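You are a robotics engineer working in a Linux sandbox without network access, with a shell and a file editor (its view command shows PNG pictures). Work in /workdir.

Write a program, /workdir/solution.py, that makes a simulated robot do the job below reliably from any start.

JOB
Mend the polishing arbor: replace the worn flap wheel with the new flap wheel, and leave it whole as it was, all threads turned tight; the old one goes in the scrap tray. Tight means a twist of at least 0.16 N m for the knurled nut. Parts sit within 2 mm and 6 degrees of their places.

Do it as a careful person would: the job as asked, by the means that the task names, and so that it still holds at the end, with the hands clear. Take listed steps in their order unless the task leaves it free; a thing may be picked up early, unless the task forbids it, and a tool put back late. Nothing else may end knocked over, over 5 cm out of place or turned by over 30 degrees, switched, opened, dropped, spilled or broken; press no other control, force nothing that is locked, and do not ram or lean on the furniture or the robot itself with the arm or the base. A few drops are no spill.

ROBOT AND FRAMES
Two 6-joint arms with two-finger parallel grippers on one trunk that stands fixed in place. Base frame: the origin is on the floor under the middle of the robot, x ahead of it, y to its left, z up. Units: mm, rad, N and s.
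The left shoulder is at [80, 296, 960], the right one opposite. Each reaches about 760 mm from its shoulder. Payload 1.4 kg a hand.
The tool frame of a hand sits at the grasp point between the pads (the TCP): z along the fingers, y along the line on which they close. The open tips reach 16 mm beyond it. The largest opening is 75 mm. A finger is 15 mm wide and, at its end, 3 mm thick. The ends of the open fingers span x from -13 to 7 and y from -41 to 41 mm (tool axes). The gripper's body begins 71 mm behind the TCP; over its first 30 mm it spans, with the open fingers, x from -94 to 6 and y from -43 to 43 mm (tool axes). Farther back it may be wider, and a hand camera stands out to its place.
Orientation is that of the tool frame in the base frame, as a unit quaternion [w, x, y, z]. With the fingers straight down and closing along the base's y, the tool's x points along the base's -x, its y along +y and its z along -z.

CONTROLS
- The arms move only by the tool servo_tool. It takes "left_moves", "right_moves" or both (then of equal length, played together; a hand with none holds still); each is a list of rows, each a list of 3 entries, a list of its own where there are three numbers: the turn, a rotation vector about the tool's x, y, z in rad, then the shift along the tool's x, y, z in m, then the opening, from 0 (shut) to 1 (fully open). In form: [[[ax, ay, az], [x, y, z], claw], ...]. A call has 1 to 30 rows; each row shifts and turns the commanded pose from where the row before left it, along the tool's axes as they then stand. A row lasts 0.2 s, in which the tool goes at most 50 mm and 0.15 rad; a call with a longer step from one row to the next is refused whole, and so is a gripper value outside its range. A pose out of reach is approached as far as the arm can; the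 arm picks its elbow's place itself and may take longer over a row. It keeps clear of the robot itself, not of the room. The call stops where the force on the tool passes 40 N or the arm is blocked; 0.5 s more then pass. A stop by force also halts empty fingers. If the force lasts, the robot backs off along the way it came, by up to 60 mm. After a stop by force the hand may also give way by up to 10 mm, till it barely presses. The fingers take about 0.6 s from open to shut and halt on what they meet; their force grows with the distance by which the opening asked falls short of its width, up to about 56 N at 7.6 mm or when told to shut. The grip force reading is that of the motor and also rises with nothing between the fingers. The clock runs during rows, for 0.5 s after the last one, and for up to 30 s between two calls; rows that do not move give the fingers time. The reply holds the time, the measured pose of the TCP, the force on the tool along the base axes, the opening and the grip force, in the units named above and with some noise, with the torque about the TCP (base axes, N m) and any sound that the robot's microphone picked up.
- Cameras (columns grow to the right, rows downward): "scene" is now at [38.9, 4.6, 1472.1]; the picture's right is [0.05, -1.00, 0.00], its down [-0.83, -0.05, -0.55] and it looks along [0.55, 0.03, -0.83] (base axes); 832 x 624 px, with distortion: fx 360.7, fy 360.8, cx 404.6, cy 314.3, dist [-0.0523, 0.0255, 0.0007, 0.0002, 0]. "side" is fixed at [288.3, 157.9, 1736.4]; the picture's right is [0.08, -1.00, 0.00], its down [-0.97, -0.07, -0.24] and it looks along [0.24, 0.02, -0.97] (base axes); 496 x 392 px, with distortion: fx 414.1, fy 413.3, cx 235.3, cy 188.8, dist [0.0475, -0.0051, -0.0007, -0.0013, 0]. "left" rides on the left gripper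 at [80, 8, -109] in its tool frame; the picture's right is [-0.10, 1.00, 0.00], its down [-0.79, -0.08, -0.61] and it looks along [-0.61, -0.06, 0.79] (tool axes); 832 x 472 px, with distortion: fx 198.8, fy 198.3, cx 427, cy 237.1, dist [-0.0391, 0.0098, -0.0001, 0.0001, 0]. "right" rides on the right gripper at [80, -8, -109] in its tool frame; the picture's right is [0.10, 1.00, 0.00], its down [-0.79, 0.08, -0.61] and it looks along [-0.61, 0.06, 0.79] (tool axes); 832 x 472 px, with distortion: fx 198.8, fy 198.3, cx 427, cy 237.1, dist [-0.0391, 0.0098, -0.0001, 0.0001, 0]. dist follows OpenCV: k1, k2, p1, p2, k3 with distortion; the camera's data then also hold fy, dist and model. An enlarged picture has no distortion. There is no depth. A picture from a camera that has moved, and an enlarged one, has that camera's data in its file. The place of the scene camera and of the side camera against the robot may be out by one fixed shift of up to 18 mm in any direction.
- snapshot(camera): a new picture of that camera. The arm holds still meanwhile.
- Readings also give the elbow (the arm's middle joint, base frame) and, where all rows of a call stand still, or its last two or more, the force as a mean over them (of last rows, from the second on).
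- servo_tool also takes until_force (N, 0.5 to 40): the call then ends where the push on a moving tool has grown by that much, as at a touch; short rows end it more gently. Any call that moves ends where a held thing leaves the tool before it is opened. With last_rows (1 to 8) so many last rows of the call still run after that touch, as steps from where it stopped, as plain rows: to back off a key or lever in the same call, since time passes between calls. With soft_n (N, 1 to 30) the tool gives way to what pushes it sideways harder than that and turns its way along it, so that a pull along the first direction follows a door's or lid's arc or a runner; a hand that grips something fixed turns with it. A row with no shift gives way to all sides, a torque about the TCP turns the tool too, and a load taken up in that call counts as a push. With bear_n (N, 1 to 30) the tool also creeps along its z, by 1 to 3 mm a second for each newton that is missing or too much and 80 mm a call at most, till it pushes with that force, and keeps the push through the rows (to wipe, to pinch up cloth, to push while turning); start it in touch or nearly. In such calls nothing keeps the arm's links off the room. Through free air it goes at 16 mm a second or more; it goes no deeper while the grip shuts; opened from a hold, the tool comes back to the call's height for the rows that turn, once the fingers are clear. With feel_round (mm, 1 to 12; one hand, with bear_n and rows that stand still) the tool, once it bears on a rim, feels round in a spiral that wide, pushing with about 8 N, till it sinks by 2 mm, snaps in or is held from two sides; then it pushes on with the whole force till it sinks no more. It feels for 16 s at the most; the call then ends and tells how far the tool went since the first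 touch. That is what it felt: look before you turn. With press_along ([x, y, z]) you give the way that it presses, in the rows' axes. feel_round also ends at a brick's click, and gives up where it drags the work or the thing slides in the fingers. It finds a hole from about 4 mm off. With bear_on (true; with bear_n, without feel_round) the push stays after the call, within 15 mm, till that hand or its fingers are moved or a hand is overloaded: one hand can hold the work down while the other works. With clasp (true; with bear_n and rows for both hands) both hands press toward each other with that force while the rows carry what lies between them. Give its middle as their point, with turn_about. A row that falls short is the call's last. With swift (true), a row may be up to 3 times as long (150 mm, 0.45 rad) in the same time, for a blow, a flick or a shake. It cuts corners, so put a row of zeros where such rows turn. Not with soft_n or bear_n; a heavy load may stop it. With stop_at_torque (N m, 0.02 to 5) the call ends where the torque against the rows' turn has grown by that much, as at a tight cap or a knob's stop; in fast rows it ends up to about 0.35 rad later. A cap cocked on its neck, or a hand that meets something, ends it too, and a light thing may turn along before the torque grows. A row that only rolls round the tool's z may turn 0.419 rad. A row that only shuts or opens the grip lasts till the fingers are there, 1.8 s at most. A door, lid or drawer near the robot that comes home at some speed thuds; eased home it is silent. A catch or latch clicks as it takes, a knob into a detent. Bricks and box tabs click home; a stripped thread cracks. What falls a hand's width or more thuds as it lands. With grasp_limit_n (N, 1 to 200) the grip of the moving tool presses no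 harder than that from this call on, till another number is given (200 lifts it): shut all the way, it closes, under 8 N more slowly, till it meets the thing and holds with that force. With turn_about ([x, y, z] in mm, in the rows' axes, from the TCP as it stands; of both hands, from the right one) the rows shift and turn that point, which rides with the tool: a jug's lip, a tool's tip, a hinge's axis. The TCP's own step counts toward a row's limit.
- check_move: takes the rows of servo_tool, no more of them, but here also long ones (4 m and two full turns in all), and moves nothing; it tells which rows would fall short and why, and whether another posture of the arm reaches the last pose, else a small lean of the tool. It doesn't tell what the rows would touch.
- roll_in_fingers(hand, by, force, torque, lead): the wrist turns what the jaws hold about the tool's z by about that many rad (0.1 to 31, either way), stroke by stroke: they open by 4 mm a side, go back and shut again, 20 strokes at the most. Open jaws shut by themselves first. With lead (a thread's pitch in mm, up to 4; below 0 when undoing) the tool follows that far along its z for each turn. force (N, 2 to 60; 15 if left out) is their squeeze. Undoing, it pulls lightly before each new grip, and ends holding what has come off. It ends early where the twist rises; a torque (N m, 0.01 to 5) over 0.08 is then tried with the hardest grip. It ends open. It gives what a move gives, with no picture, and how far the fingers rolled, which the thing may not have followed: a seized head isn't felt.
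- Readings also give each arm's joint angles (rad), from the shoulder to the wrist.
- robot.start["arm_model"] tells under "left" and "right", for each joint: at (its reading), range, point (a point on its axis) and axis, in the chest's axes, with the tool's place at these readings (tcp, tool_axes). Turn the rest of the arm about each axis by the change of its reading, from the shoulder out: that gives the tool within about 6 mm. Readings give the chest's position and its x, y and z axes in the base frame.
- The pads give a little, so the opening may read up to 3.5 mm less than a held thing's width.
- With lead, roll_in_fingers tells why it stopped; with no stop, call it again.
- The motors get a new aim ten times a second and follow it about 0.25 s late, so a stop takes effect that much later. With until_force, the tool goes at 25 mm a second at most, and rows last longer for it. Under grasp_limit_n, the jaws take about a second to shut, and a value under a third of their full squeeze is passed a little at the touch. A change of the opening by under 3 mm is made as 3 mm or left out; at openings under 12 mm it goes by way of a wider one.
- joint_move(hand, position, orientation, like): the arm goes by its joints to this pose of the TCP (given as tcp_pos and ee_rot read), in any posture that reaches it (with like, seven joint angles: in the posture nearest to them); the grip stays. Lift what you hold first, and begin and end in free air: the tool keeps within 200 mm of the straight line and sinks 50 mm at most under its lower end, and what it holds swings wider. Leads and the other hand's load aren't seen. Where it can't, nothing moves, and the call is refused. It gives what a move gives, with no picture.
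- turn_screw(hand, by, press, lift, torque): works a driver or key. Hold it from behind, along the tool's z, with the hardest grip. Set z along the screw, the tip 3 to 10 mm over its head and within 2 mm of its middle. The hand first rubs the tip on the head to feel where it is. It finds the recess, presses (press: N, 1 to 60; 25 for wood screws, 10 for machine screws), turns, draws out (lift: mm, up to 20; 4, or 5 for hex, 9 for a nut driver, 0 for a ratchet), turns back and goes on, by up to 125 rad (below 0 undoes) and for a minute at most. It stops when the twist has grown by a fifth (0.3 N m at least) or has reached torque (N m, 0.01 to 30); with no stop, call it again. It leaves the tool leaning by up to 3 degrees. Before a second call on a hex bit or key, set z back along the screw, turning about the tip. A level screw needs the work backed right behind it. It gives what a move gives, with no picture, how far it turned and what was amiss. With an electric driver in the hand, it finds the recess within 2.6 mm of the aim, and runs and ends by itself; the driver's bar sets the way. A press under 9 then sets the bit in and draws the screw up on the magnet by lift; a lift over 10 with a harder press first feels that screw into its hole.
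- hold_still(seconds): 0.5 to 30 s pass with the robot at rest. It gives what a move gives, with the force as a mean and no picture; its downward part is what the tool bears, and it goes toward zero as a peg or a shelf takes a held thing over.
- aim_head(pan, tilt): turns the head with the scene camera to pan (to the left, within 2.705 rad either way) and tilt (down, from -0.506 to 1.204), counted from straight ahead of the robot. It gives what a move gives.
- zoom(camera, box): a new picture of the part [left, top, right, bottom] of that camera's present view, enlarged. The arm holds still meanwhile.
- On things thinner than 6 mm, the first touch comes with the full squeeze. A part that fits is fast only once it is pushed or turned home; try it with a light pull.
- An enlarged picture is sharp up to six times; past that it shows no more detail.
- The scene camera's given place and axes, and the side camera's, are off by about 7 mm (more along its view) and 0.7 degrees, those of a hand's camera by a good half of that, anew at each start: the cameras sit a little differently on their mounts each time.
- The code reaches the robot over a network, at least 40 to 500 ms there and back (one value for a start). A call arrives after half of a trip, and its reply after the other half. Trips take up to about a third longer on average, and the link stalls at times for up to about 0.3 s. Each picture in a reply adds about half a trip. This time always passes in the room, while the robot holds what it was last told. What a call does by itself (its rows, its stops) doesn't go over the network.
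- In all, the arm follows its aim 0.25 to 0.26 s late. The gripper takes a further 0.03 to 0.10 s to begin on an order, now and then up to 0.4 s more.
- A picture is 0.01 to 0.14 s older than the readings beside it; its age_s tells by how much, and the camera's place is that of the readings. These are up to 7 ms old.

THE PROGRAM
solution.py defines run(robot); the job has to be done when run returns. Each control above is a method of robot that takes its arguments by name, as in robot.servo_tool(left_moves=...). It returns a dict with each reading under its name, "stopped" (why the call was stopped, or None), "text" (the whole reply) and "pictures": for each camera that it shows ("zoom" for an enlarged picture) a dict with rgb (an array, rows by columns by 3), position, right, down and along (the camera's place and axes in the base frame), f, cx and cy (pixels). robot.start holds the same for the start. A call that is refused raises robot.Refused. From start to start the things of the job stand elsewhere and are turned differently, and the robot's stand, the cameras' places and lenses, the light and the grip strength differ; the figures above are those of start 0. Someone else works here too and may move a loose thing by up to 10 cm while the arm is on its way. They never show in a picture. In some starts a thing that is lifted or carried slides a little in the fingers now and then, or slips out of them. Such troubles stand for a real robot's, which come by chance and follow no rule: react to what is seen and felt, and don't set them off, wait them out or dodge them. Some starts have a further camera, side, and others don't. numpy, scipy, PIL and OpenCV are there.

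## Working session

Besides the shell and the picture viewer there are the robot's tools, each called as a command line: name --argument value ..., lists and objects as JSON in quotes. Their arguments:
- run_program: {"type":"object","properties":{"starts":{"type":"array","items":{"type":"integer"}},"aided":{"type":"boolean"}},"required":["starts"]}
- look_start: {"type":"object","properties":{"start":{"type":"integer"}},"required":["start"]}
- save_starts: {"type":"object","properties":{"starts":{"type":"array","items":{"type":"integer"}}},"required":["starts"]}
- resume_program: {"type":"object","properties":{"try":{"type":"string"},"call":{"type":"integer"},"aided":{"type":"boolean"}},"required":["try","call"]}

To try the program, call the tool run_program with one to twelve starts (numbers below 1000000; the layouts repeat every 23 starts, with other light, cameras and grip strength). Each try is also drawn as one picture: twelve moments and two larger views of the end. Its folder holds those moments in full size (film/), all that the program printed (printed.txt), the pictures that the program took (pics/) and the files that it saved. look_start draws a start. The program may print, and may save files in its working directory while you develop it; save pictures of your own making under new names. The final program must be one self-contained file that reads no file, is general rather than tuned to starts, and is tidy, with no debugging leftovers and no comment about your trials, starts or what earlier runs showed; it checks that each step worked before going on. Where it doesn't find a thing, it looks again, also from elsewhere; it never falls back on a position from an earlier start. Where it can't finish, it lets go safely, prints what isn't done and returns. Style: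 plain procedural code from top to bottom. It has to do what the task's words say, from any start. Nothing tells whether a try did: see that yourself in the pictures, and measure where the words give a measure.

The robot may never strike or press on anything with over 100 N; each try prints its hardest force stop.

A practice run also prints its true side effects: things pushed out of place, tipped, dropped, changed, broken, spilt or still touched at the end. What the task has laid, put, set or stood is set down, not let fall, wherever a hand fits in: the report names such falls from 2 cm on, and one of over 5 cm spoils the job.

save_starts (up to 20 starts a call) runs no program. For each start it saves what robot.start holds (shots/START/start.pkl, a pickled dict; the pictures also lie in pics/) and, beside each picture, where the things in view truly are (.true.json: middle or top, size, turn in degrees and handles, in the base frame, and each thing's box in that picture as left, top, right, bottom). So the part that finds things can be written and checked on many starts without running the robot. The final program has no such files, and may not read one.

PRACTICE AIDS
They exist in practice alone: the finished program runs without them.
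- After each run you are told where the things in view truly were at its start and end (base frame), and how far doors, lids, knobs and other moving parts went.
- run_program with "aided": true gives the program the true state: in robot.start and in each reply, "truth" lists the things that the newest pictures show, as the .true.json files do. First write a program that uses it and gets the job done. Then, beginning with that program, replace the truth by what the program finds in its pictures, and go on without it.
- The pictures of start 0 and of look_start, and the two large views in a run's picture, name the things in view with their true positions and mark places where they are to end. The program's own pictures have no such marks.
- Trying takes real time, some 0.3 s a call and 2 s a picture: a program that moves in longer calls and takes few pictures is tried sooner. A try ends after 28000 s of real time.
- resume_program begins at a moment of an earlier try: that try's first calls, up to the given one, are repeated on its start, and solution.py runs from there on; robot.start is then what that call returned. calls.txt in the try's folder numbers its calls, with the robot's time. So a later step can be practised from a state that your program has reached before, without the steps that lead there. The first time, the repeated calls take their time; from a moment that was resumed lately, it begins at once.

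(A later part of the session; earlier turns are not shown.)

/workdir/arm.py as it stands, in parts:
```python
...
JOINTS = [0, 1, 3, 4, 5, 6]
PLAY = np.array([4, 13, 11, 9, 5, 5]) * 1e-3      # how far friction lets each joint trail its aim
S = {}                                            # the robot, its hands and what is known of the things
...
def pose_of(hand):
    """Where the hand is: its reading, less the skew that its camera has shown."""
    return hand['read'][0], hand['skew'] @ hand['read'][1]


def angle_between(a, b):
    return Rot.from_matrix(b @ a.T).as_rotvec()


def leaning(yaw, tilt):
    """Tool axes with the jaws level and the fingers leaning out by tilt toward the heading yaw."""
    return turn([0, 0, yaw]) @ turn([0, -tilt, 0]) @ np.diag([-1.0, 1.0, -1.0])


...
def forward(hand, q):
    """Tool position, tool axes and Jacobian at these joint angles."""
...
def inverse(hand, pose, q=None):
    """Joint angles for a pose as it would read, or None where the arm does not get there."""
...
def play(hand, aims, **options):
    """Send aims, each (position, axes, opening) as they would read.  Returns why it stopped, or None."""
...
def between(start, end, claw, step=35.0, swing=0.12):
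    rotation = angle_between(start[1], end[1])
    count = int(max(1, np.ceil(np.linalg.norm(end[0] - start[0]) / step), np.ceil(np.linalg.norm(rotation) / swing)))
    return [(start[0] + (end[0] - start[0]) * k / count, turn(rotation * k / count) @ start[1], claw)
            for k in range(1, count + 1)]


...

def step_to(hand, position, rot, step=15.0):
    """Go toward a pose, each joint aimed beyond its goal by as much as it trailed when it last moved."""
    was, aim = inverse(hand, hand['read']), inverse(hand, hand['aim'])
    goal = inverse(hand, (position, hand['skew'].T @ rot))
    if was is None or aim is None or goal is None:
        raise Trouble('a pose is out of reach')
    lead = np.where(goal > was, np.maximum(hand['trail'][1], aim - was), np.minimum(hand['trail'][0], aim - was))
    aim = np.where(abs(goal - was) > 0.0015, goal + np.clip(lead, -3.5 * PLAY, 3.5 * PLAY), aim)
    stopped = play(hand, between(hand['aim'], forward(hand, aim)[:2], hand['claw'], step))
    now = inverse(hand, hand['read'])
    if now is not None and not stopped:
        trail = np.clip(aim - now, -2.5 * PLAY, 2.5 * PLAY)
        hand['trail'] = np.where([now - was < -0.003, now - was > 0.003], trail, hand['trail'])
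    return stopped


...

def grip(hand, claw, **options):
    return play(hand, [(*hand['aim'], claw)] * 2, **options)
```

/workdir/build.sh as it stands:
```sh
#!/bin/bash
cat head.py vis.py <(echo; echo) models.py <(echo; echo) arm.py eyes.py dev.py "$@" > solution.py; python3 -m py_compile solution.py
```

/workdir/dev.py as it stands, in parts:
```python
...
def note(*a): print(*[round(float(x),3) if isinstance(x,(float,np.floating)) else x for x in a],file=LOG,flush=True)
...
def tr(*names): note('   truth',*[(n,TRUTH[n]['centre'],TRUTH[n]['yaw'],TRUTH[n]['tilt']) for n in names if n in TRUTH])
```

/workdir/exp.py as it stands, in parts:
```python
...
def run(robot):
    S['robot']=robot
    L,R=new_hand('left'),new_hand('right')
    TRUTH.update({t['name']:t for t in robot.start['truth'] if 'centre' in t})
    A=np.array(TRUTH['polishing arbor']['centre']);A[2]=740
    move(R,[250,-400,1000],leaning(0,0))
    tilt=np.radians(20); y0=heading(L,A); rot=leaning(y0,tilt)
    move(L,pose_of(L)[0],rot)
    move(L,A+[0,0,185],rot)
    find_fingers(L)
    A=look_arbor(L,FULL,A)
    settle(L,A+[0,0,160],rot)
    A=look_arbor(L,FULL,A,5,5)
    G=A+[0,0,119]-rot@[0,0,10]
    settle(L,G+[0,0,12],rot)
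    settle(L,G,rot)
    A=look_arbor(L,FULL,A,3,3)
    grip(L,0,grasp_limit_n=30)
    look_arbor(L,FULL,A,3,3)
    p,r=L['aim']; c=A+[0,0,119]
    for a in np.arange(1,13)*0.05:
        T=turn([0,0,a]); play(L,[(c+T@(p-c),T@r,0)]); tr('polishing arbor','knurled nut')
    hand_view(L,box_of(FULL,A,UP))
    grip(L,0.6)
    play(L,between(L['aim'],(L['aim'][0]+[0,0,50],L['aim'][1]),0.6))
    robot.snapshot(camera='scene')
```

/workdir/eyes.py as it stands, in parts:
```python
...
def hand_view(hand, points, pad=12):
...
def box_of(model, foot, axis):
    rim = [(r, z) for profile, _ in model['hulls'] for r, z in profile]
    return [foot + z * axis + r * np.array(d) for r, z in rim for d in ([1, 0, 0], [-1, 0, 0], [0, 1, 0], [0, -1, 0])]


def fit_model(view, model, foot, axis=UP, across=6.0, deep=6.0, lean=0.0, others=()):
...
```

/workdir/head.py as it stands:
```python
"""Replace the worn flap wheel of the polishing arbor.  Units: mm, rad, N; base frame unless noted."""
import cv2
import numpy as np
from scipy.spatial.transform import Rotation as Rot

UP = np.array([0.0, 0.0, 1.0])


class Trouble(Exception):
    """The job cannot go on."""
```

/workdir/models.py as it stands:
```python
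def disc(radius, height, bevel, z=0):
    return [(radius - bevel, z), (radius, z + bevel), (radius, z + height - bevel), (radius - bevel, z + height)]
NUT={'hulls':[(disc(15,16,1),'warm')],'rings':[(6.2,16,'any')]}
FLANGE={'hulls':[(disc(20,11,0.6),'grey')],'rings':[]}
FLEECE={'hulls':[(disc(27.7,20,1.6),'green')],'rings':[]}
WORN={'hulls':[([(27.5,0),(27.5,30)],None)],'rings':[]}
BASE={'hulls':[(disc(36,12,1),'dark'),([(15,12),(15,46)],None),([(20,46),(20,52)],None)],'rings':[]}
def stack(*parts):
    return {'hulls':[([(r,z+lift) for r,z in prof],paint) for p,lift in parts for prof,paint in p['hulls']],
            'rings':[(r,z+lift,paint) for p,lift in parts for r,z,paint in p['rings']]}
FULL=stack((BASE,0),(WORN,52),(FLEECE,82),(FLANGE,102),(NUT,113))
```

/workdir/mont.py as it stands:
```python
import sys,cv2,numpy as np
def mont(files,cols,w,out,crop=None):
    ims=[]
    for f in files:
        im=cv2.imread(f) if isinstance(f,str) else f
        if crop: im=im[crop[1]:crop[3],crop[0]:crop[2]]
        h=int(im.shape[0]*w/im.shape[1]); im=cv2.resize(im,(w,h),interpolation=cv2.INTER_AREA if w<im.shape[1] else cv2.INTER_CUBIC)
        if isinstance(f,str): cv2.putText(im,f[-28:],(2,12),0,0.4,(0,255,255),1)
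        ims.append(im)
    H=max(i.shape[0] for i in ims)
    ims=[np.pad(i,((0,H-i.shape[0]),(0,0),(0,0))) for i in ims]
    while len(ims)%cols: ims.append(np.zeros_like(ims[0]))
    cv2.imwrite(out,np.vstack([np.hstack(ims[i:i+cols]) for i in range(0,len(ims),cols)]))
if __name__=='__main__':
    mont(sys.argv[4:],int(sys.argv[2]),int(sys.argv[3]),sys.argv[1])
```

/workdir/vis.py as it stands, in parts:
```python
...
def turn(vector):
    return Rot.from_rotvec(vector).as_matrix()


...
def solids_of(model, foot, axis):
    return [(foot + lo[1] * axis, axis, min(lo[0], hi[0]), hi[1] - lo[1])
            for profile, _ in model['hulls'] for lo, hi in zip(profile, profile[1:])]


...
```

```bash
cd /workdir; cat > t4.py <<'E'
from dbg import *
exec(open('head.py').read());exec(open('vis.py').read());exec(open('arm.py').read())
L,D=pickle.load(open(sorted(glob.glob('runs/*'))[-1]+'/log.pkl','rb'))
X=[];Y=[]
for aim,read,q,F,M,mf in D:
    qa=inverse(L,aim,q);qr=inverse(L,read,q);J=forward(L,qr)[2];J[:3]/=1000
    tau=J.T@np.r_[F if mf is None else mf,M]
    print(read[0],aim[0][2],np.round((qr-qa)*1000),np.array(mf),M,tau)
    X.append(qr-qa);Y.append(tau)
X=np.array(X);Y=np.array(Y)
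print([np.polyfit(X[:,i],Y[:,i],1) for i in range(6)])
E
python3 t4.py
```

```text
[404.9 327.9 772.7] 765.0 [ 10. -24.   2.  -3.   6.   3.] [-1.82 -1.28  4.  ] [ 0.17 -0.12  0.  ] [ 0.39 -1.08 -0.18  0.14 -0.04 -0.01]
[406.8 328.2 764.7] 755.0 [  8. -28.  -3.   2.   3.   0.] [-1.82 -1.41  4.83] [ 0.19 -0.13  0.01] [ 0.43 -1.35 -0.33  0.09 -0.04  0.  ]
[407.  328.5 759.7] 748.0 [  8. -33.  -9.  16.   3.  -3.] [-3.47 -1.5   8.88] [0.07 0.03 0.03] [ 0.39 -2.17 -0.26  0.47 -0.13  0.07]
[406.7 328.3 758.6] 740.0 [  7. -57. -10.  41.   1.  -1.] [-5.69 -1.3  15.09] [0.02 0.09 0.01] [ 0.28 -3.7  -0.5   0.77 -0.13  0.06]
[406.7 328.4 758.2] 732.0 [  7. -83. -12.  70.   1.  -1.] [-8.64 -1.41 22.58] [0.05 0.18 0.01] [ 0.24 -5.47 -0.66  1.21 -0.08  0.05]
[406.8 328.3 756.9] 724.0 [   7. -106.  -14.   95.    1.   -1.] [-11.98  -1.68  30.1 ] [ 0.12  0.02 -0.03] [ 0.28 -7.41 -0.88  1.5  -0.05  0.  ]
[405.1 328.1 753.1] 716.0 [   8. -121.  -17.  125.    2.   -0.] [-12.77  -2.07  34.84] [0.16 0.04 0.01] [ 0.35 -8.67 -1.28  1.6  -0.05  0.04]
[407.8 328.2 756.5] 724.0 [   6. -105.  -15.  126.    1.   -2.] [-10.72  -1.34  30.46] [ 0.09  0.14 -0.02] [ 0.19 -7.69 -1.31  1.53 -0.02  0.01]
[406.5 328.8 757.3] 724.0 [  9. -95. -40. 101.   3.   0.] [-5.07 -1.67 29.11] [0.03 0.47 0.  ] [ 0.43 -8.02 -3.26  0.29 -0.17  0.06]
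[406.9 330.4 757.5] 724.0 [  12. -107.  -17.  102.  -22.   12.] [-9.27 -3.22 28.37] [0.05 0.24 0.01] [ 0.83 -7.14 -1.41  1.24 -0.48  0.17]
[407.4 325.7 757.1] 724.0 [  -5. -102.  -25.  107.    5.  -14.] [-8.65  0.28 29.22] [ 0.    0.34 -0.07] [-0.25 -7.51 -1.88  1.08  0.16 -0.09]
[565.2 329.7 780.7] 765.0 [  1. -34.   1.   3.  -2.  -2.] [-4.09 -0.31  4.52] [0.06 0.02 0.01] [ 0.03 -1.45  0.16  0.48  0.03 -0.01]
[566.3 329.2 771.7] 755.0 [  0. -33.  -5.  10.  -7.  -3.] [-4.29 -0.46  4.67] [ 0.08 -0.02 -0.02] [ 0.13 -1.49  0.19  0.47 -0.   -0.04]
[566.2 329.3 764.4] 748.0 [ -1. -33.  -5.  12.  -9.  -3.] [-3.78 -0.36  4.67] [ 0.03  0.   -0.01] [ 0.08 -1.53  0.05  0.38 -0.03 -0.01]
[566.4 328.5 762.4] 740.0 [  1. -48.  -7.  28.  -8.  -2.] [-7.03 -0.27  9.37] [-0.01  0.05 -0.06] [-0.   -3.12 -0.05  0.68 -0.06 -0.03]
[566.1 329.1 761.7] 732.0 [ -0. -68.  -5.  46.  -9.  -3.] [-7.81 -0.12 12.74] [ 0.    0.13 -0.01] [-0.15 -4.53 -0.67  0.6  -0.01  0.  ]
[566.2 328.8 760.7] 724.0 [  1. -86.  -4.  63.  -6.  -2.] [-11.46  -0.82  17.18] [ 0.02  0.17 -0.06] [ 0.15 -5.91 -0.53  1.02 -0.11 -0.02]
[566.1 329.4 760. ] 716.0 [  -0. -106.   -2.   81.   -7.   -4.] [-14.61  -0.76  21.14] [-0.03  0.22  0.01] [-0.05 -7.15 -0.44  1.37 -0.09  0.07]
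[566.8 328.8 760.5] 724.0 [  0. -95.   5.  88.  -7.  -4.] [-13.62  -0.67  18.04] [-0.02  0.19  0.  ] [-0.05 -5.89  0.05  1.57 -0.07  0.05]
[565.6 330.  761.3] 724.0 [ -1. -74. -25.  55.  -9.  -3.] [-4.57 -0.61 16.54] [-0.05  0.25 -0.02] [ 0.19 -6.88 -2.9  -0.44 -0.17  0.04]
[566.2 331.5 760.7] 724.0 [ 12. -87.  -2.  62.  -4.   9.] [-12.15  -2.13  16.98] [0.02 0.19 0.09] [ 0.61 -5.64 -0.16  1.23 -0.25  0.17]
[566.2 326.8 760.7] 724.0 [ -7. -84. -10.  71.   4. -10.] [-11.11   0.08  17.06] [ 0.01  0.14 -0.05] [-0.29 -5.96 -0.68  0.92  0.07 -0.06]
[array([48.11,  0.01]), array([79.38,  0.81]), array([82.8 ,  0.05]), array([9.55, 0.26]), array([10.98, -0.05]), array([9.77, 0.04])]
```

```bash
cd /workdir
python3 - <<'E'
s=open('arm.py').read()
a=s.index('def step_to'); b=s.index('def grip')
s=s[:a]+'''def steer(hand, was, goal, least, step=15.0):
    """Aim each joint that has at least so far to go beyond its goal, by as much as it trails that way."""
    aim = inverse(hand, hand['aim'])
    if was is None or aim is None or goal is None:
        raise Trouble('a pose is out of reach')
    lead = np.where(goal > was, np.maximum(hand['trail'][1], aim - was), np.minimum(hand['trail'][0], aim - was))
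    aim = np.where(abs(goal - was) > least, goal + np.clip(lead, -3.5 * PLAY, 3.5 * PLAY), aim)
    stopped = play(hand, between(hand['aim'], forward(hand, aim)[:2], hand['claw'], step))
    now = inverse(hand, hand['read'])
    if now is not None and not stopped:
        trail = np.clip(aim - now, -2.5 * PLAY, 2.5 * PLAY)
        hand['trail'] = np.where([now - was < -0.002, now - was > 0.002], (trail + hand['trail']) / 2, hand['trail'])
        note('      want',np.round((goal-was)*1000),'got',np.round((now-was)*1000),'lead',np.round((aim-now)*1000))
    return stopped


def step_to(hand, position, rot, step=15.0):
    """Go to a pose with all joints."""
    return steer(hand, inverse(hand, hand['read']), inverse(hand, (position, hand['skew'].T @ rot)), PLAY / 3, step)


def nudge(hand, shift, high):
    """Shift the hand a little by the shoulder and two wrist joints alone, which break free one at a time."""
    was = inverse(hand, hand['read'])
    use = [1, 3, 4] if abs(shift[2]) > high else [3, 4]
    goal = was.copy()
    goal[use] += np.linalg.solve(forward(hand, was)[2][:len(use), use], shift[:len(use)])
    return steer(hand, was, goal, 0.0015)


def settle(hand, position, rot, across=0.8, high=1.5, tries=7):
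    """Bring the hand to a pose by its readings.  Returns what is left of the way."""
    for _ in range(tries):
        here, facing = pose_of(hand)
        left = position - here
        if np.hypot(*left[:2]) > 3.5 or abs(left[2]) > 6 or np.linalg.norm(angle_between(facing, rot)) > 0.025:
            stopped = step_to(hand, position, rot)
        elif np.hypot(*left[:2]) > across or abs(left[2]) > high:
            stopped = nudge(hand, left, high)
        else:
            break
        if stopped:
            break
    return position - pose_of(hand)[0]


def pressing(hand, pose, force, twist=0.0):
    """The aim at which the hand, held at a pose as it reads, presses straight down and twists about the vertical."""
    q = inverse(hand, pose)
    if q is None:
        raise Trouble('a pose is out of reach')
    load = forward(hand, q)[2].T @ np.r_[0, 0, -force / 1000, 0, 0, twist]
    return forward(hand, q + load / STIFFNESS)[:2]


'''+s[b:]
s=s.replace("S = {} ","STIFFNESS = np.array([80, 80, 80, 10, 10, 10.0])  # N m / rad\nS = {} ")
open('arm.py','w').write(s)
s=open('exp.py').read()
a=s.index("    grip(L,0,grasp")
s=s[:a]+'''    c=A+[0,0,119]
    p0,r0=L['read']
    def at(a,dz=0):
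        T=turn([0,0,a]); return c+T@(p0-c)+[0,0,dz],T@r0
    play(L,between(L['aim'],at(-0.5),0.7))
    grip(L,0,grasp_limit_n=200)
    play(L,between(L['aim'],pressing(L,at(-0.5),18),0,10))
    tr('polishing arbor','knurled nut')
    for a in np.arange(-0.45,0.51,0.07):
        play(L,[(*pressing(L,at(a),18),0)]); tr('polishing arbor','knurled nut')
    play(L,between(L['aim'],at(0.5),0,10))
    grip(L,0.6)
    play(L,between(L['aim'],(L['aim'][0]+[0,0,50],L['aim'][1]),0.6))
    robot.snapshot(camera='scene')
'''
open('exp.py','w').write(s)
E
./build.sh exp.py
```

```text
(no output)
```

run_program --starts '[0]' --aided true

```text
start 0: the program ran to its end; ended at 50 s after 39 calls; force stops 0; side effects: none; picture: runs/009_start0/film.png
truly, at the start (base frame, mm): polishing arbor middle [451.0, 165.0, 804.0], turned -92.0 degrees; new flap wheel middle [591.0, 58.0, 755.0], turned 146.0 degrees; fleece wheel middle [451.0, 165.0, 832.0], turned -92.0 degrees; arbor flange middle [451.0, 165.0, 847.0], turned -92.0 degrees; knurled nut middle [451.0, 165.0, 861.0], turned -92.0 degrees; worn flap wheel middle [451.0, 165.0, 807.0], turned -92.0 degrees; scrap tray top [535.0, -110.0, 744.0], turned -90.0 degrees; scrap tray middle [535.0, -110.0, 757.0], turned -90.0 degrees; small flap wheel middle [555.0, -260.0, 750.0], turned -103.0 degrees
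truly, at the end (base frame, mm): polishing arbor middle [451.0, 165.0, 804.0], turned -91.0 degrees; new flap wheel middle [591.0, 58.0, 755.0], turned 146.0 degrees; fleece wheel middle [450.0, 165.0, 832.0], turned -91.0 degrees; arbor flange middle [450.0, 165.0, 847.0], turned -91.0 degrees; knurled nut middle [451.0, 165.0, 862.0], turned -35.0 degrees; worn flap wheel middle [450.0, 165.0, 807.0], turned -91.0 degrees; scrap tray top [535.0, -110.0, 744.0], turned -90.0 degrees; scrap tray middle [535.0, -110.0, 757.0], turned -90.0 degrees; leaflet middle [825.0, 158.0, 873.0], turned -91.0 degrees; small flap wheel middle [555.0, -260.0, 750.0], turned -103.0 degrees; polishing compound bar middle [475.0, 580.0, 750.0], turned -79.0 degrees
```

```bash
cd /workdir; cat $(ls -d runs/* | tail -1)/log.txt | sed "s/{'left_mean.*//; s/polishing //; s/knurled //; s/  */ /g" | tail -n +7
```

```text
arbor [448.96 164.3 742.11] skew [ 1.74 -0.36 0. ] 0.858
 . 9.8 l [447.2 164. 897.4] lag [2.61 3.82 7.46] [ 0.49 -1.01 0.18] w 75.0 F [0.4 0.3 2.5] M [ 0.09 0.05 -0.04] 
 want [ -1. 31. 58. -97. -28. 10.] got [ 4. 41. 61. -98. -21. 12.] lead [ 5. 15. 7. -8. -12. 6.]
 . 11.1 l [448. 164.8 898.9] lag [-1.04 2.19 -6.62] [ 0.42 1.24 -0.17] w 75.0 F [ 1.1 -0.2 -1.6] M [ 0. -0.01 0.01] 
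 want [ 0. -12. 0. -3. 5. 0.] got [ 1. -5. 3. -4. 7. -1.] lead [ 5. -19. 4. -8. 3. 7.]
 . 12.1 l [449.1 164.4 903. ] lag [-0.96 2.14 -5.77] [ 0.28 1.17 -0.21] w 75.0 F [ 3.7 -1.6 0.1] M [ 0.02 0.06 -0.03] 
 want [ 0. -8. 0. -2. -1. 0.] got [ -1. -10. 0. -2. -2. -1.] lead [ 5. -17. 4. -8. 5. 8.]
 fit#2 [448.96 164.3 742.11] -> [448.79 163.21 742.72] [-0.06 0.24] 0.841
 fit#3 [448.79 163.21 742.72] -> [448.79 163.21 742.72] [-0.06 0.24] 0.841
arbor [448.62 163.88 742.72] skew [ 1.98 -0.3 -0. ] 0.841
 . 14.3 l [447.4 165.1 883.1] lag [ 2.91 -1.23 6.93] [ 0.24 -0.95 -0.09] w 75.0 F [-2.1 1.1 1.8] M [ 0.05 0.02 -0.07] 
 want [ -5. 11. 65. -72. -16. 0.] got [ -4. 16. 58. -72. -8. 7.] lead [ -5. 9. 14. -8. -10. 0.]
 . 15.4 l [443.1 165.9 880.1] lag [ 4.59 -1.63 4.81] [-0.15 -1.43 -0.2 ] w 75.0 F [ 0.5 -0.7 1.2] M [ 0.02 -0.01 0.02] 
 want [ 0. 0. 0. 8. -4. 0.] got [-2. 0. 10. 5. -9. -2.] lead [-2. 9. 4. 12. -5. 3.]
 . 16.7 l [443.8 166.1 881.2] lag [-3.48 1.46 -7.62] [ 0.66 1.75 -0.13] w 75.0 F [ 2.6 -2. -0.7] M [0.05 0.05 0.06] 
 want [ 0. -7. 0. -8. -1. 0.] got [-3. -2. -2. 0. -4. -0.] lead [ 0. -22. 6. -17. -0. 3.]
 . 17.8 l [446.3 164.1 884.3] lag [-2.39 0.93 -6.53] [ 1. 1.2 -0.08] w 75.0 F [-0.8 0.1 -1. ] M [ 0.04 -0.01 0.01] 
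 want [ 0. -4. 0. -6. -3. 0.] got [ 4. -7. 1. -11. 4. 2.] lead [ -4. -19. 5. -12. -10. 1.]
 . 18.9 l [444.6 165.9 884.1] lag [ 1.44 -0.91 -5.4 ] [ 0.14 0.38 -0.06] w 75.0 F [ 0.5 -0.8 -1. ] M [-0.01 -0.03 -0.04] 
 want [0. 0. 0. 5. 3. 0.] got [-3. -1. 1. 9. 0. 1.] lead [ -1. -18. 4. 7. -0. 0.]
 . 20.0 l [447.3 164.5 885.2] lag [-0.26 0.25 -5.31] [ 0.4 0.74 -0.11] w 75.0 F [ 3.9 -2. 0.5] M [0.06 0. 0.03] 
 want [ 0. 0. 0. -4. -4. 0.] got [ -0. -1. -0. -12. -5. -2.] lead [ -1. -17. 5. -3. -2. 2.]
 . 21.4 l [444.2 165.7 882.8] lag [ 3.1 -0.68 5.75] [-0.13 -1.12 -0.08] w 75.0 F [-0.5 0. 0.4] M [-0.03 0. 0.04] 
 want [ 0. 5. 0. 7. -1. 0.] got [ 0. 5. 0. 12. 2. 0.] lead [-1. 11. 5. 3. -4. 2.]
 . 22.4 l [445.8 164.7 871.6] lag [ 2.45 -0.27 6.62] [-0.14 -0.43 0.12] w 75.0 F [1.7 0. 1.8] M [0.01 0.07 0. ] 
 want [ 3. 16. 26. -47. 4. -6.] got [ 2. 21. 17. -37. 2. -4.] lead [ 1. 7. 17. -16. -0. -1.]
 fit#4 [448.62 163.88 742.72] -> [448.36 165.58 741.55] [ 0.16 -0.15] 0.819
 fit#5 [448.36 165.58 741.55] -> [448.36 165.58 741.56] [ 0.16 -0.15] 0.824
arbor [448.72 165.25 741.56] skew [ 1.83 -0.46 0. ] 0.824
 . 25.0 l [445.3 165.5 874.6] lag [-0.59 -0.67 3. ] [ 0.42 -0.5 0.32] w 53.0 F [-5. 1. -0.9] M [ 0.03 -0.04 0.06] 
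 . 27.0 l [447. 166.3 874.4] lag [1.11 0.13 2.8 ] [ 0.09 -0.62 0.37] w 28.9 F [0.2 0.5 0.5] M [-0.06 0.18 0.03] 
 . 29.3 l [446.6 167.6 871.6] lag [ 41.96 -15.57 47.1 ] [ -4.33 -11.03 0.26] w 28.9 F [-2.5 -0.1 17.4] M [-0.04 -0.03 0.01] 
 truth ('arbor', [450.0, 165.0, 804.0], -92.0, 0) ('nut', [450.0, 165.0, 861.0], -92.0, 0)
 . 30.5 l [446.5 168.3 871.5] lag [ 42.64 -14.86 47.13] [ -4.55 -11.13 -1.82] w 28.9 F [-0.8 0.3 18.7] M [-0.02 0.1 -0.31] 
 truth ('arbor', [450.0, 165.0, 804.0], -92.0, 0) ('nut', [450.0, 165.0, 861.0], -91.0, 0)
 . 31.6 l [446.9 166.8 871.6] lag [ 44.05 -16.31 47.42] [ -4.73 -11.11 -2.6 ] w 28.9 F [-0.3 0.4 18.3] M [ 0.03 -0.13 -0.33] 
 truth ('arbor', [450.0, 165.0, 804.0], -92.0, 0) ('nut', [451.0, 165.0, 861.0], -88.0, 0)
 . 32.7 l [446.9 166.3 871.6] lag [ 44.96 -16.73 47.59] [ -4.84 -11.38 -2.25] w 28.9 F [ 1.4 0.7 19. ] M [ 0.03 -0.09 -0.32] 
 truth ('arbor', [451.0, 165.0, 804.0], -91.0, 0) ('nut', [451.0, 165.0, 861.0], -84.0, 0)
 . 33.8 l [446.8 166.1 871.7] lag [ 45.66 -16.82 47.84] [ -4.82 -11.58 -1.72] w 28.9 F [ 2.2 0.6 18.3] M [ 0.12 -0.01 -0.31] 
 truth ('arbor', [451.0, 165.0, 804.0], -91.0, 0) ('nut', [451.0, 165.0, 861.0], -79.0, 0)
 . 34.8 l [446.6 166. 871.6] lag [ 46.15 -16.77 47.89] [ -4.94 -11.53 -1.83] w 28.9 F [ 0. 0.4 16.7] M [ 0.07 -0.14 -0.23] 
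 truth ('arbor', [451.0, 165.0, 804.0], -91.0, 0) ('nut', [451.0, 165.0, 861.0], -75.0, 0)
 . 36.0 l [447. 165.6 871.6] lag [ 47.13 -16.99 48.02] [ -4.83 -11.78 -1.27] w 28.9 F [ 0.4 -0.6 17.9] M [ 0. -0.17 -0.2 ] 
 truth ('arbor', [451.0, 165.0, 804.0], -91.0, 0) ('nut', [451.0, 165.0, 861.0], -71.0, 0)
 . 37.0 l [447.3 165.4 871.6] lag [ 47.9 -16.98 48.13] [ -4.92 -11.88 -1. ] w 28.9 F [ 2.8 -0.2 18.7] M [ 0.09 0.02 -0.13] 
 truth ('arbor', [451.0, 165.0, 804.0], -91.0, 0) ('nut', [451.0, 165.0, 861.0], -67.0, 0)
 . 38.1 l [447.1 165. 871.5] lag [ 48.05 -17.14 48.11] [ -4.76 -11.9 -0.6 ] w 28.9 F [-0.4 0.9 18.2] M [-0.02 0. -0.09] 
 truth ('arbor', [451.0, 165.0, 804.0], -91.0, 0) ('nut', [451.0, 165.0, 861.0], -62.0, 0)
 . 39.2 l [447.4 165.2 871.6] lag [ 48.59 -16.66 48.28] [ -4.73 -12.16 -0.6 ] w 28.9 F [ 2.2 -1.2 18.2] M [ 0.2 0.12 -0.09] 
 truth ('arbor', [451.0, 165.0, 804.0], -91.0, 0) ('nut', [450.0, 165.0, 861.0], -58.0, 0)
 . 40.2 l [447.5 164.7 871.6] lag [ 48.81 -16.84 48.32] [ -4.78 -12.29 -0.73] w 28.9 F [ 1.9 -0.5 18. ] M [ 0.08 0.09 -0.08] 
 truth ('arbor', [451.0, 165.0, 804.0], -91.0, 0) ('nut', [450.0, 165.0, 862.0], -54.0, 0)
 . 41.3 l [447.5 165.4 871.5] lag [ 48.81 -15.79 48.24] [ -4.71 -12.21 -0.74] w 28.9 F [ 0.3 0. 17.2] M [ 0.14 0.01 -0.09] 
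 truth ('arbor', [451.0, 165.0, 804.0], -91.0, 0) ('nut', [450.0, 165.0, 862.0], -50.0, 0)
 . 42.4 l [447.4 164.8 871.4] lag [ 48.6 -16.01 48.14] [ -4.65 -12.25 -0.65] w 28.9 F [-1.6 1.3 16.5] M [ 0.23 0.03 -0.07] 
 truth ('arbor', [451.0, 165.0, 804.0], -91.0, 0) ('nut', [450.0, 165.0, 862.0], -46.0, 0)
 . 43.6 l [447.5 164.6 871.4] lag [ 48.47 -15.79 48.11] [ -4.56 -12.39 -0.68] w 28.9 F [-1.3 1.3 16.6] M [ 0.17 0.11 -0.1 ] 
 truth ('arbor', [450.0, 165.0, 804.0], -91.0, 0) ('nut', [450.0, 165.0, 862.0], -42.0, 0)
 . 44.7 l [447.6 164.2 871.6] lag [ 48.23 -15.73 48.26] [ -4.37 -12.55 -0.36] w 28.9 F [ 0. 0.1 17.1] M [ 0.17 0.1 -0.1 ] 
 truth ('arbor', [450.0, 165.0, 804.0], -91.0, 0) ('nut', [450.0, 165.0, 862.0], -38.0, 0)
 . 47.0 l [450. 163.1 874.2] lag [ 3.58 -0.27 2.6 ] [-0.32 -1.15 -0.43] w 28.9 F [-1.7 2.2 -0.4] M [-0.01 0.09 -0.08] 
 . 48.4 l [449.1 162.8 874.2] lag [ 2.68 -0.57 2.6 ] [-0.36 -0.92 -0.32] w 44.9 F [-1.2 0.8 0.1] M [ 0.01 -0.01 -0.04] 
 . 49.7 l [446.1 162.1 914.5] lag [-0.32 -1.27 -7.1 ] [ 0.26 0.89 -0.1 ] w 44.9 F [-1.2 0.8 -2.2] M [-0.04 -0.05 -0.02] 
```

```bash
cd /workdir
python3 - <<'E'
s=open('arm.py').read()
s=s.replace("""def steer(hand, was, goal, least, step=15.0):""","def steer(hand, was, goal, least, share, step=15.0):")
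s=s.replace("""    lead = np.where(goal > was, np.maximum(hand['trail'][1], aim - was), np.minimum(hand['trail'][0], aim - was))
""","""    low, high = hand['trail'].mean(0) + share * (hand['trail'] - hand['trail'].mean(0))
    lead = np.where(goal > was, np.maximum(high, aim - was), np.minimum(low, aim - was))
""")
s=s.replace("PLAY / 3, step)","PLAY / 3, 0.8, step)").replace("goal, 0.0015)","goal, 0.0015, 0.5)")
s=s.replace("PLAY = np.array([4, 13, 11, 9, 5, 5])","PLAY = np.array([4, 14, 10, 8, 4, 5])")
open('arm.py','w').write(s)
s=open('exp.py').read()
a=s.index("    c=A+[0,0,119]")
s=s[:a]+'''    LOWER=stack((BASE,0),(WORN,52),(FLEECE,82),(FLANGE,102))
    def at(c,a):
        r=leaning(y0+a,tilt); return c-r@[0,0,10],L['skew'].T@r
    N=A+[0,0,113]; sw=0.75
    for k in range(44):
        c=N+[0,0,6]
        F=18 if k==0 else 7
        if k==0: play(L,between(L['aim'],at(c,-sw),0.55))
        aims=[(*L['aim'],0)]+between(L['aim'],pressing(L,at(c,-sw),F),0,30)
        aims+=[(*pressing(L,at(c,a),F),0) for a in np.linspace(-sw,sw,12)[1:]]
        play(L,aims)
        tr('polishing arbor','knurled nut')
        aims=between(L['aim'],at(c,sw),0,30)+[(*at(c,sw),0.55)]
        if k%3==2 or k>20:
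            aims+=[(*at(c,a),0.55) for a in np.linspace(sw,0,7)[1:]]
            play(L,aims)
            view=hand_view(L,box_of(FULL,A,UP),20)
            A,ax,q=fit_model(view,LOWER,A,UP,4,4,0.05,solids_of(NUT,N,UP))
            N,ax2,q2=fit_model(view,NUT,A+ax*(N-A)[2],ax,3,3,0.0)
            note('k',k,'nut up',N-A-113*ax); tr('knurled nut')
            if q2<0.5 or np.linalg.norm((N-A)[:2])>8: break
            play(L,[(*at(N+[0,0,6],a),0.55) for a in np.linspace(0,-sw,7)[1:]])
        else:
            aims+=[(*at(c,a),0.55) for a in np.linspace(sw,-sw,12)[1:]]
            play(L,aims)
    play(L,between(L['aim'],(L['aim'][0]+[0,0,50],L['aim'][1]),0.6))
    robot.snapshot(camera='scene')
'''
open('exp.py','w').write(s)
E
./build.sh exp.py
```

```text
(no output)
```

run_program --starts '[0]' --aided true

```text
start 0: the program ran to its end; ended at 340 s after 140 calls; force stops 0; side effects: none; picture: runs/010_start0/film.png
truly, at the start (base frame, mm): polishing arbor middle [451.0, 165.0, 804.0], turned -92.0 degrees; new flap wheel middle [591.0, 58.0, 755.0], turned 146.0 degrees; fleece wheel middle [451.0, 165.0, 832.0], turned -92.0 degrees; arbor flange middle [451.0, 165.0, 847.0], turned -92.0 degrees; knurled nut middle [451.0, 165.0, 861.0], turned -92.0 degrees; worn flap wheel middle [451.0, 165.0, 807.0], turned -92.0 degrees; scrap tray top [535.0, -110.0, 744.0], turned -90.0 degrees; scrap tray middle [535.0, -110.0, 757.0], turned -90.0 degrees; small flap wheel middle [555.0, -260.0, 750.0], turned -103.0 degrees
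truly, at the end (base frame, mm): polishing arbor middle [452.0, 180.0, 804.0], turned -5.0 degrees; new flap wheel middle [591.0, 58.0, 755.0], turned 146.0 degrees; fleece wheel middle [453.0, 180.0, 832.0], turned -6.0 degrees; arbor flange middle [453.0, 180.0, 847.0], turned -16.0 degrees; knurled nut middle [452.0, 180.0, 870.0], turned 77.0 degrees; worn flap wheel middle [453.0, 180.0, 807.0], turned -6.0 degrees; scrap tray top [535.0, -110.0, 744.0], turned -90.0 degrees; scrap tray middle [535.0, -110.0, 757.0], turned -90.0 degrees; leaflet middle [825.0, 158.0, 873.0], turned -91.0 degrees; small flap wheel middle [555.0, -260.0, 750.0], turned -103.0 degrees; polishing compound bar middle [475.0, 580.0, 750.0], turned -79.0 degrees
```

```bash
cd /workdir; cat > lg.sh <<'E'
#!/bin/bash
d=$(ls -d runs/*${1} | tail -1); sed "s/{'left_mean.*//; s/polishing //; s/knurled //; s/  */ /g; s/\[ /[/g" $d/log.txt
E
chmod +x lg.sh; ./lg.sh | grep -E "truth|^k " | sed "s/truth//; s/\.0,/,/g; s/[(']//g" | awk '{printf "%s%s", $0, (/^k /?"\n":" |")}'; ./lg.sh | grep "^ \." | tail -12
```

```text
  arbor, [450, 165, 804.0], -91, 0) nut, [450, 165, 862.0], -7, 0) |  arbor, [450, 165, 804.0], -91, 0) nut, [450, 165, 862.0], 78, 0) |  arbor, [450, 165, 804.0], -91, 0) nut, [450, 165, 862.0], 163, 0) |k 2 nut up [0.23 0.06 1.95]
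  nut, [450, 165, 862.0], 163, 0) |  arbor, [450, 165, 804.0], -91, 0) nut, [450, 165, 863.0], -112, 0) |  arbor, [450, 165, 804.0], -91, 0) nut, [450, 165, 863.0], -27, 0) |  arbor, [451, 165, 804.0], -91, 0) nut, [451, 165, 864.0], 58, 0) |k 5 nut up [0.61 -0.03 2.91]
  nut, [451, 165, 864.0], 58, 0) |  arbor, [451, 165, 804.0], -91, 0) nut, [451, 165, 864.0], 142, 0) |  arbor, [451, 166, 804.0], -91, 0) nut, [451, 166, 864.0], -134, 0) |  arbor, [451, 166, 804.0], -91, 0) nut, [451, 166, 865.0], -49, 0) |k 8 nut up [1.55 -0.76 3.46]
  nut, [451, 165, 865.0], -49, 0) |  arbor, [451, 165, 804.0], -91, 0) nut, [451, 166, 865.0], 36, 0) |  arbor, [451, 166, 804.0], -91, 0) nut, [451, 166, 865.0], 120, 0) |  arbor, [451, 166, 804.0], -90, 0) nut, [451, 166, 866.0], -156, 0) |k 11 nut up [0.5 0.02 4.91]
  nut, [451, 166, 866.0], -156, 0) |  arbor, [451, 166, 804.0], -90, 0) nut, [451, 167, 866.0], -71, 1) |  arbor, [451, 166, 804.0], -90, 0) nut, [451, 167, 867.0], 13, 1) |  arbor, [451, 166, 804.0], -90, 1) nut, [451, 167, 867.0], 98, 1) |k 14 nut up [-0.35 0.53 6.49]
  nut, [451, 166, 867.0], 98, 0) |  arbor, [451, 167, 804.0], -90, 1) nut, [451, 168, 868.0], -178, 1) |  arbor, [451, 167, 804.0], -89, 1) nut, [451, 167, 868.0], -94, 1) |  arbor, [451, 167, 804.0], -89, 1) nut, [451, 167, 868.0], -9, 1) |k 17 nut up [0.21 -0.01 7.32]
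  nut, [451, 166, 868.0], -9, 0) |  arbor, [452, 167, 804.0], -89, 1) nut, [452, 168, 869.0], 76, 1) |  arbor, [452, 167, 804.0], -88, 1) nut, [452, 169, 869.0], 160, 1) |  arbor, [452, 167, 804.0], -88, 1) nut, [452, 168, 869.0], -115, 1) |k 20 nut up [-0.78 0.85 8.89]
  nut, [452, 166, 869.0], -115, 0) |  arbor, [453, 168, 804.0], -88, 1) nut, [453, 169, 870.0], -31, 1) |k 21 nut up [-0.38 0.43 8.89]
  nut, [452, 166, 869.0], -31, 0) |  arbor, [453, 167, 804.0], -87, 1) nut, [453, 169, 870.0], 53, 1) |k 22 nut up [-0.35 0.4 9.21]
  nut, [453, 166, 869.0], 53, 0) |  arbor, [453, 168, 804.0], -87, 1) nut, [453, 169, 871.0], 137, 1) |k 23 nut up [-0.59 0.74 9.61]
  nut, [453, 166, 870.0], 137, 0) |  arbor, [453, 168, 804.0], -87, 1) nut, [453, 169, 871.0], -139, 1) |k 24 nut up [-0.88 0.56 10.21]
  nut, [453, 167, 870.0], -139, 0) |  arbor, [452, 167, 804.0], -85, 0) nut, [453, 167, 871.0], -54, 2) |k 25 nut up [-0.63 0.62 10.29]
  nut, [452, 167, 870.0], -55, 0) |  arbor, [452, 167, 804.0], -85, 0) nut, [453, 167, 871.0], 29, 3) |k 26 nut up [-0.35 0.5 10.09]
  nut, [452, 167, 870.0], 20, 0) |  arbor, [452, 167, 804.0], -85, 0) nut, [453, 167, 871.0], 105, 3) |k 27 nut up [-0.44 0.57 10.24]
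  nut, [452, 167, 870.0], 104, 0) |  arbor, [452, 167, 804.0], -85, 0) nut, [452, 167, 871.0], -170, 3) |k 28 nut up [-0.37 0.52 10.27]
  nut, [452, 167, 870.0], -171, 0) |  arbor, [452, 167, 804.0], -85, 0) nut, [452, 167, 871.0], -84, 4) |k 29 nut up [-0.49 0.58 10.31]
  nut, [452, 167, 870.0], -88, 0) |  arbor, [452, 167, 804.0], -85, 0) nut, [452, 167, 871.0], -6, 3) |k 30 nut up [-0.35 0.6 10.25]
  nut, [452, 167, 870.0], -8, 0) |  arbor, [452, 167, 804.0], -85, 0) nut, [452, 167, 871.0], 74, 3) |k 31 nut up [-0.48 0.63 10.3 ]
  nut, [452, 167, 870.0], 71, 0) |  arbor, [452, 167, 804.0], -85, 0) nut, [452, 167, 871.0], 153, 3) |k 32 nut up [-0.53 0.71 10.36]
  nut, [452, 167, 870.0], 148, 0) |  arbor, [452, 167, 804.0], -85, 0) nut, [452, 167, 871.0], -133, 3) |k 33 nut up [-0.56 0.67 10.39]
  nut, [451, 167, 870.0], -135, 0) |  arbor, [451, 167, 804.0], -85, 0) nut, [452, 167, 871.0], -57, 3) |k 34 nut up [-0.68 0.6 10.5 ]
  nut, [451, 167, 870.0], -63, 0) |  arbor, [451, 167, 804.0], -85, 0) nut, [452, 167, 871.0], 17, 3) |k 35 nut up [-0.58 0.58 10.45]
  nut, [451, 167, 870.0], 13, 0) |  arbor, [452, 180, 804.0], -5, 0) nut, [452, 180, 870.0], 77, 0) |k 36 nut up [-0.41 -2.23 1.91]
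  nut, [452, 180, 870.0], 77, 0) | . 307.3 l [441.9 164.5 878.1] lag [10.34 -8.04 17.72] [-3.29 -6.02 -0.41] w 28.9 F [-3. 1.1 4.8] M [-0.02 -0.19 -0.07] 
 . 310.1 l [436.2 174.8 872.8] lag [-10.66 4.67 -7.22] [0.79 0.36 0.72] w 40.8 F [0.7 -1.2 0. ] M [0.07 0.01 0.09] 
 . 312.9 l [439.1 177.8 878.4] lag [-9.53 6.03 -1.47] [0.74 -0.84 0.59] w 40.8 F [-5.3 0.2 -1.3] M [0.03 -0.09 0.06] 
 . 316.6 l [442.6 164.5 878.2] lag [10.91 -7.78 17.99] [-3.18 -6.46 -0.54] w 29.0 F [-0.2 -1.5 7.8] M [0.12 -0.07 -0.15] 
 . 319.3 l [435.3 174.6 873. ] lag [-11.7 4.73 -6.87] [0.69 0.24 0.46] w 41.0 F [1.7 -1.4 -0.7] M [0.03 0.06 0.06] 
 . 322.0 l [438.5 178. 878.5] lag [-9.71 6.12 -1.35] [0.8 -1.51 1.07] w 41.0 F [-5. 0.5 -1.1] M [0.04 -0.07 0.08] 
 . 325.8 l [441.9 164.4 878.8] lag [10.62 -7.99 18.57] [-3.48 -6.31 -0.32] w 28.9 F [-1.4 -0.1 5.7] M [0.01 -0.05 -0.11] 
 . 328.3 l [435.6 175.2 872.3] lag [-10.98 5.22 -7.55] [0.88 0.23 0.74] w 40.8 F [0.1 -0.8 -0.5] M [0.07 0. 0.04] 
 . 331.2 l [438.5 177.9 877.4] lag [-9.71 5.92 -2.26] [0.85 -0.99 1.04] w 40.8 F [-4.8 0.7 -0.6] M [0.03 -0.06 0.05] 
 . 334.9 l [441.1 173.8 875.9] lag [9.83 1.31 15.86] [-0.98 -6.24 -0.47] w 28.7 F [-2.5 2.2 4.6] M [0.03 0. -0.21] 
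 . 337.6 l [433. 180.9 872.1] lag [-13.58 10.82 -7.56] [1.85 0.92 1.23] w 41.9 F [5.7 -1.6 0.7] M [0.09 0.05 0.12] 
 . 339.6 l [433.9 178.9 914.6] lag [-12.68 8.82 -15.06] [1.26 0.53 0.91] w 44.9 F [1.9 -1.2 -1.6] M [-0.01 -0.09 -0.01] 
```

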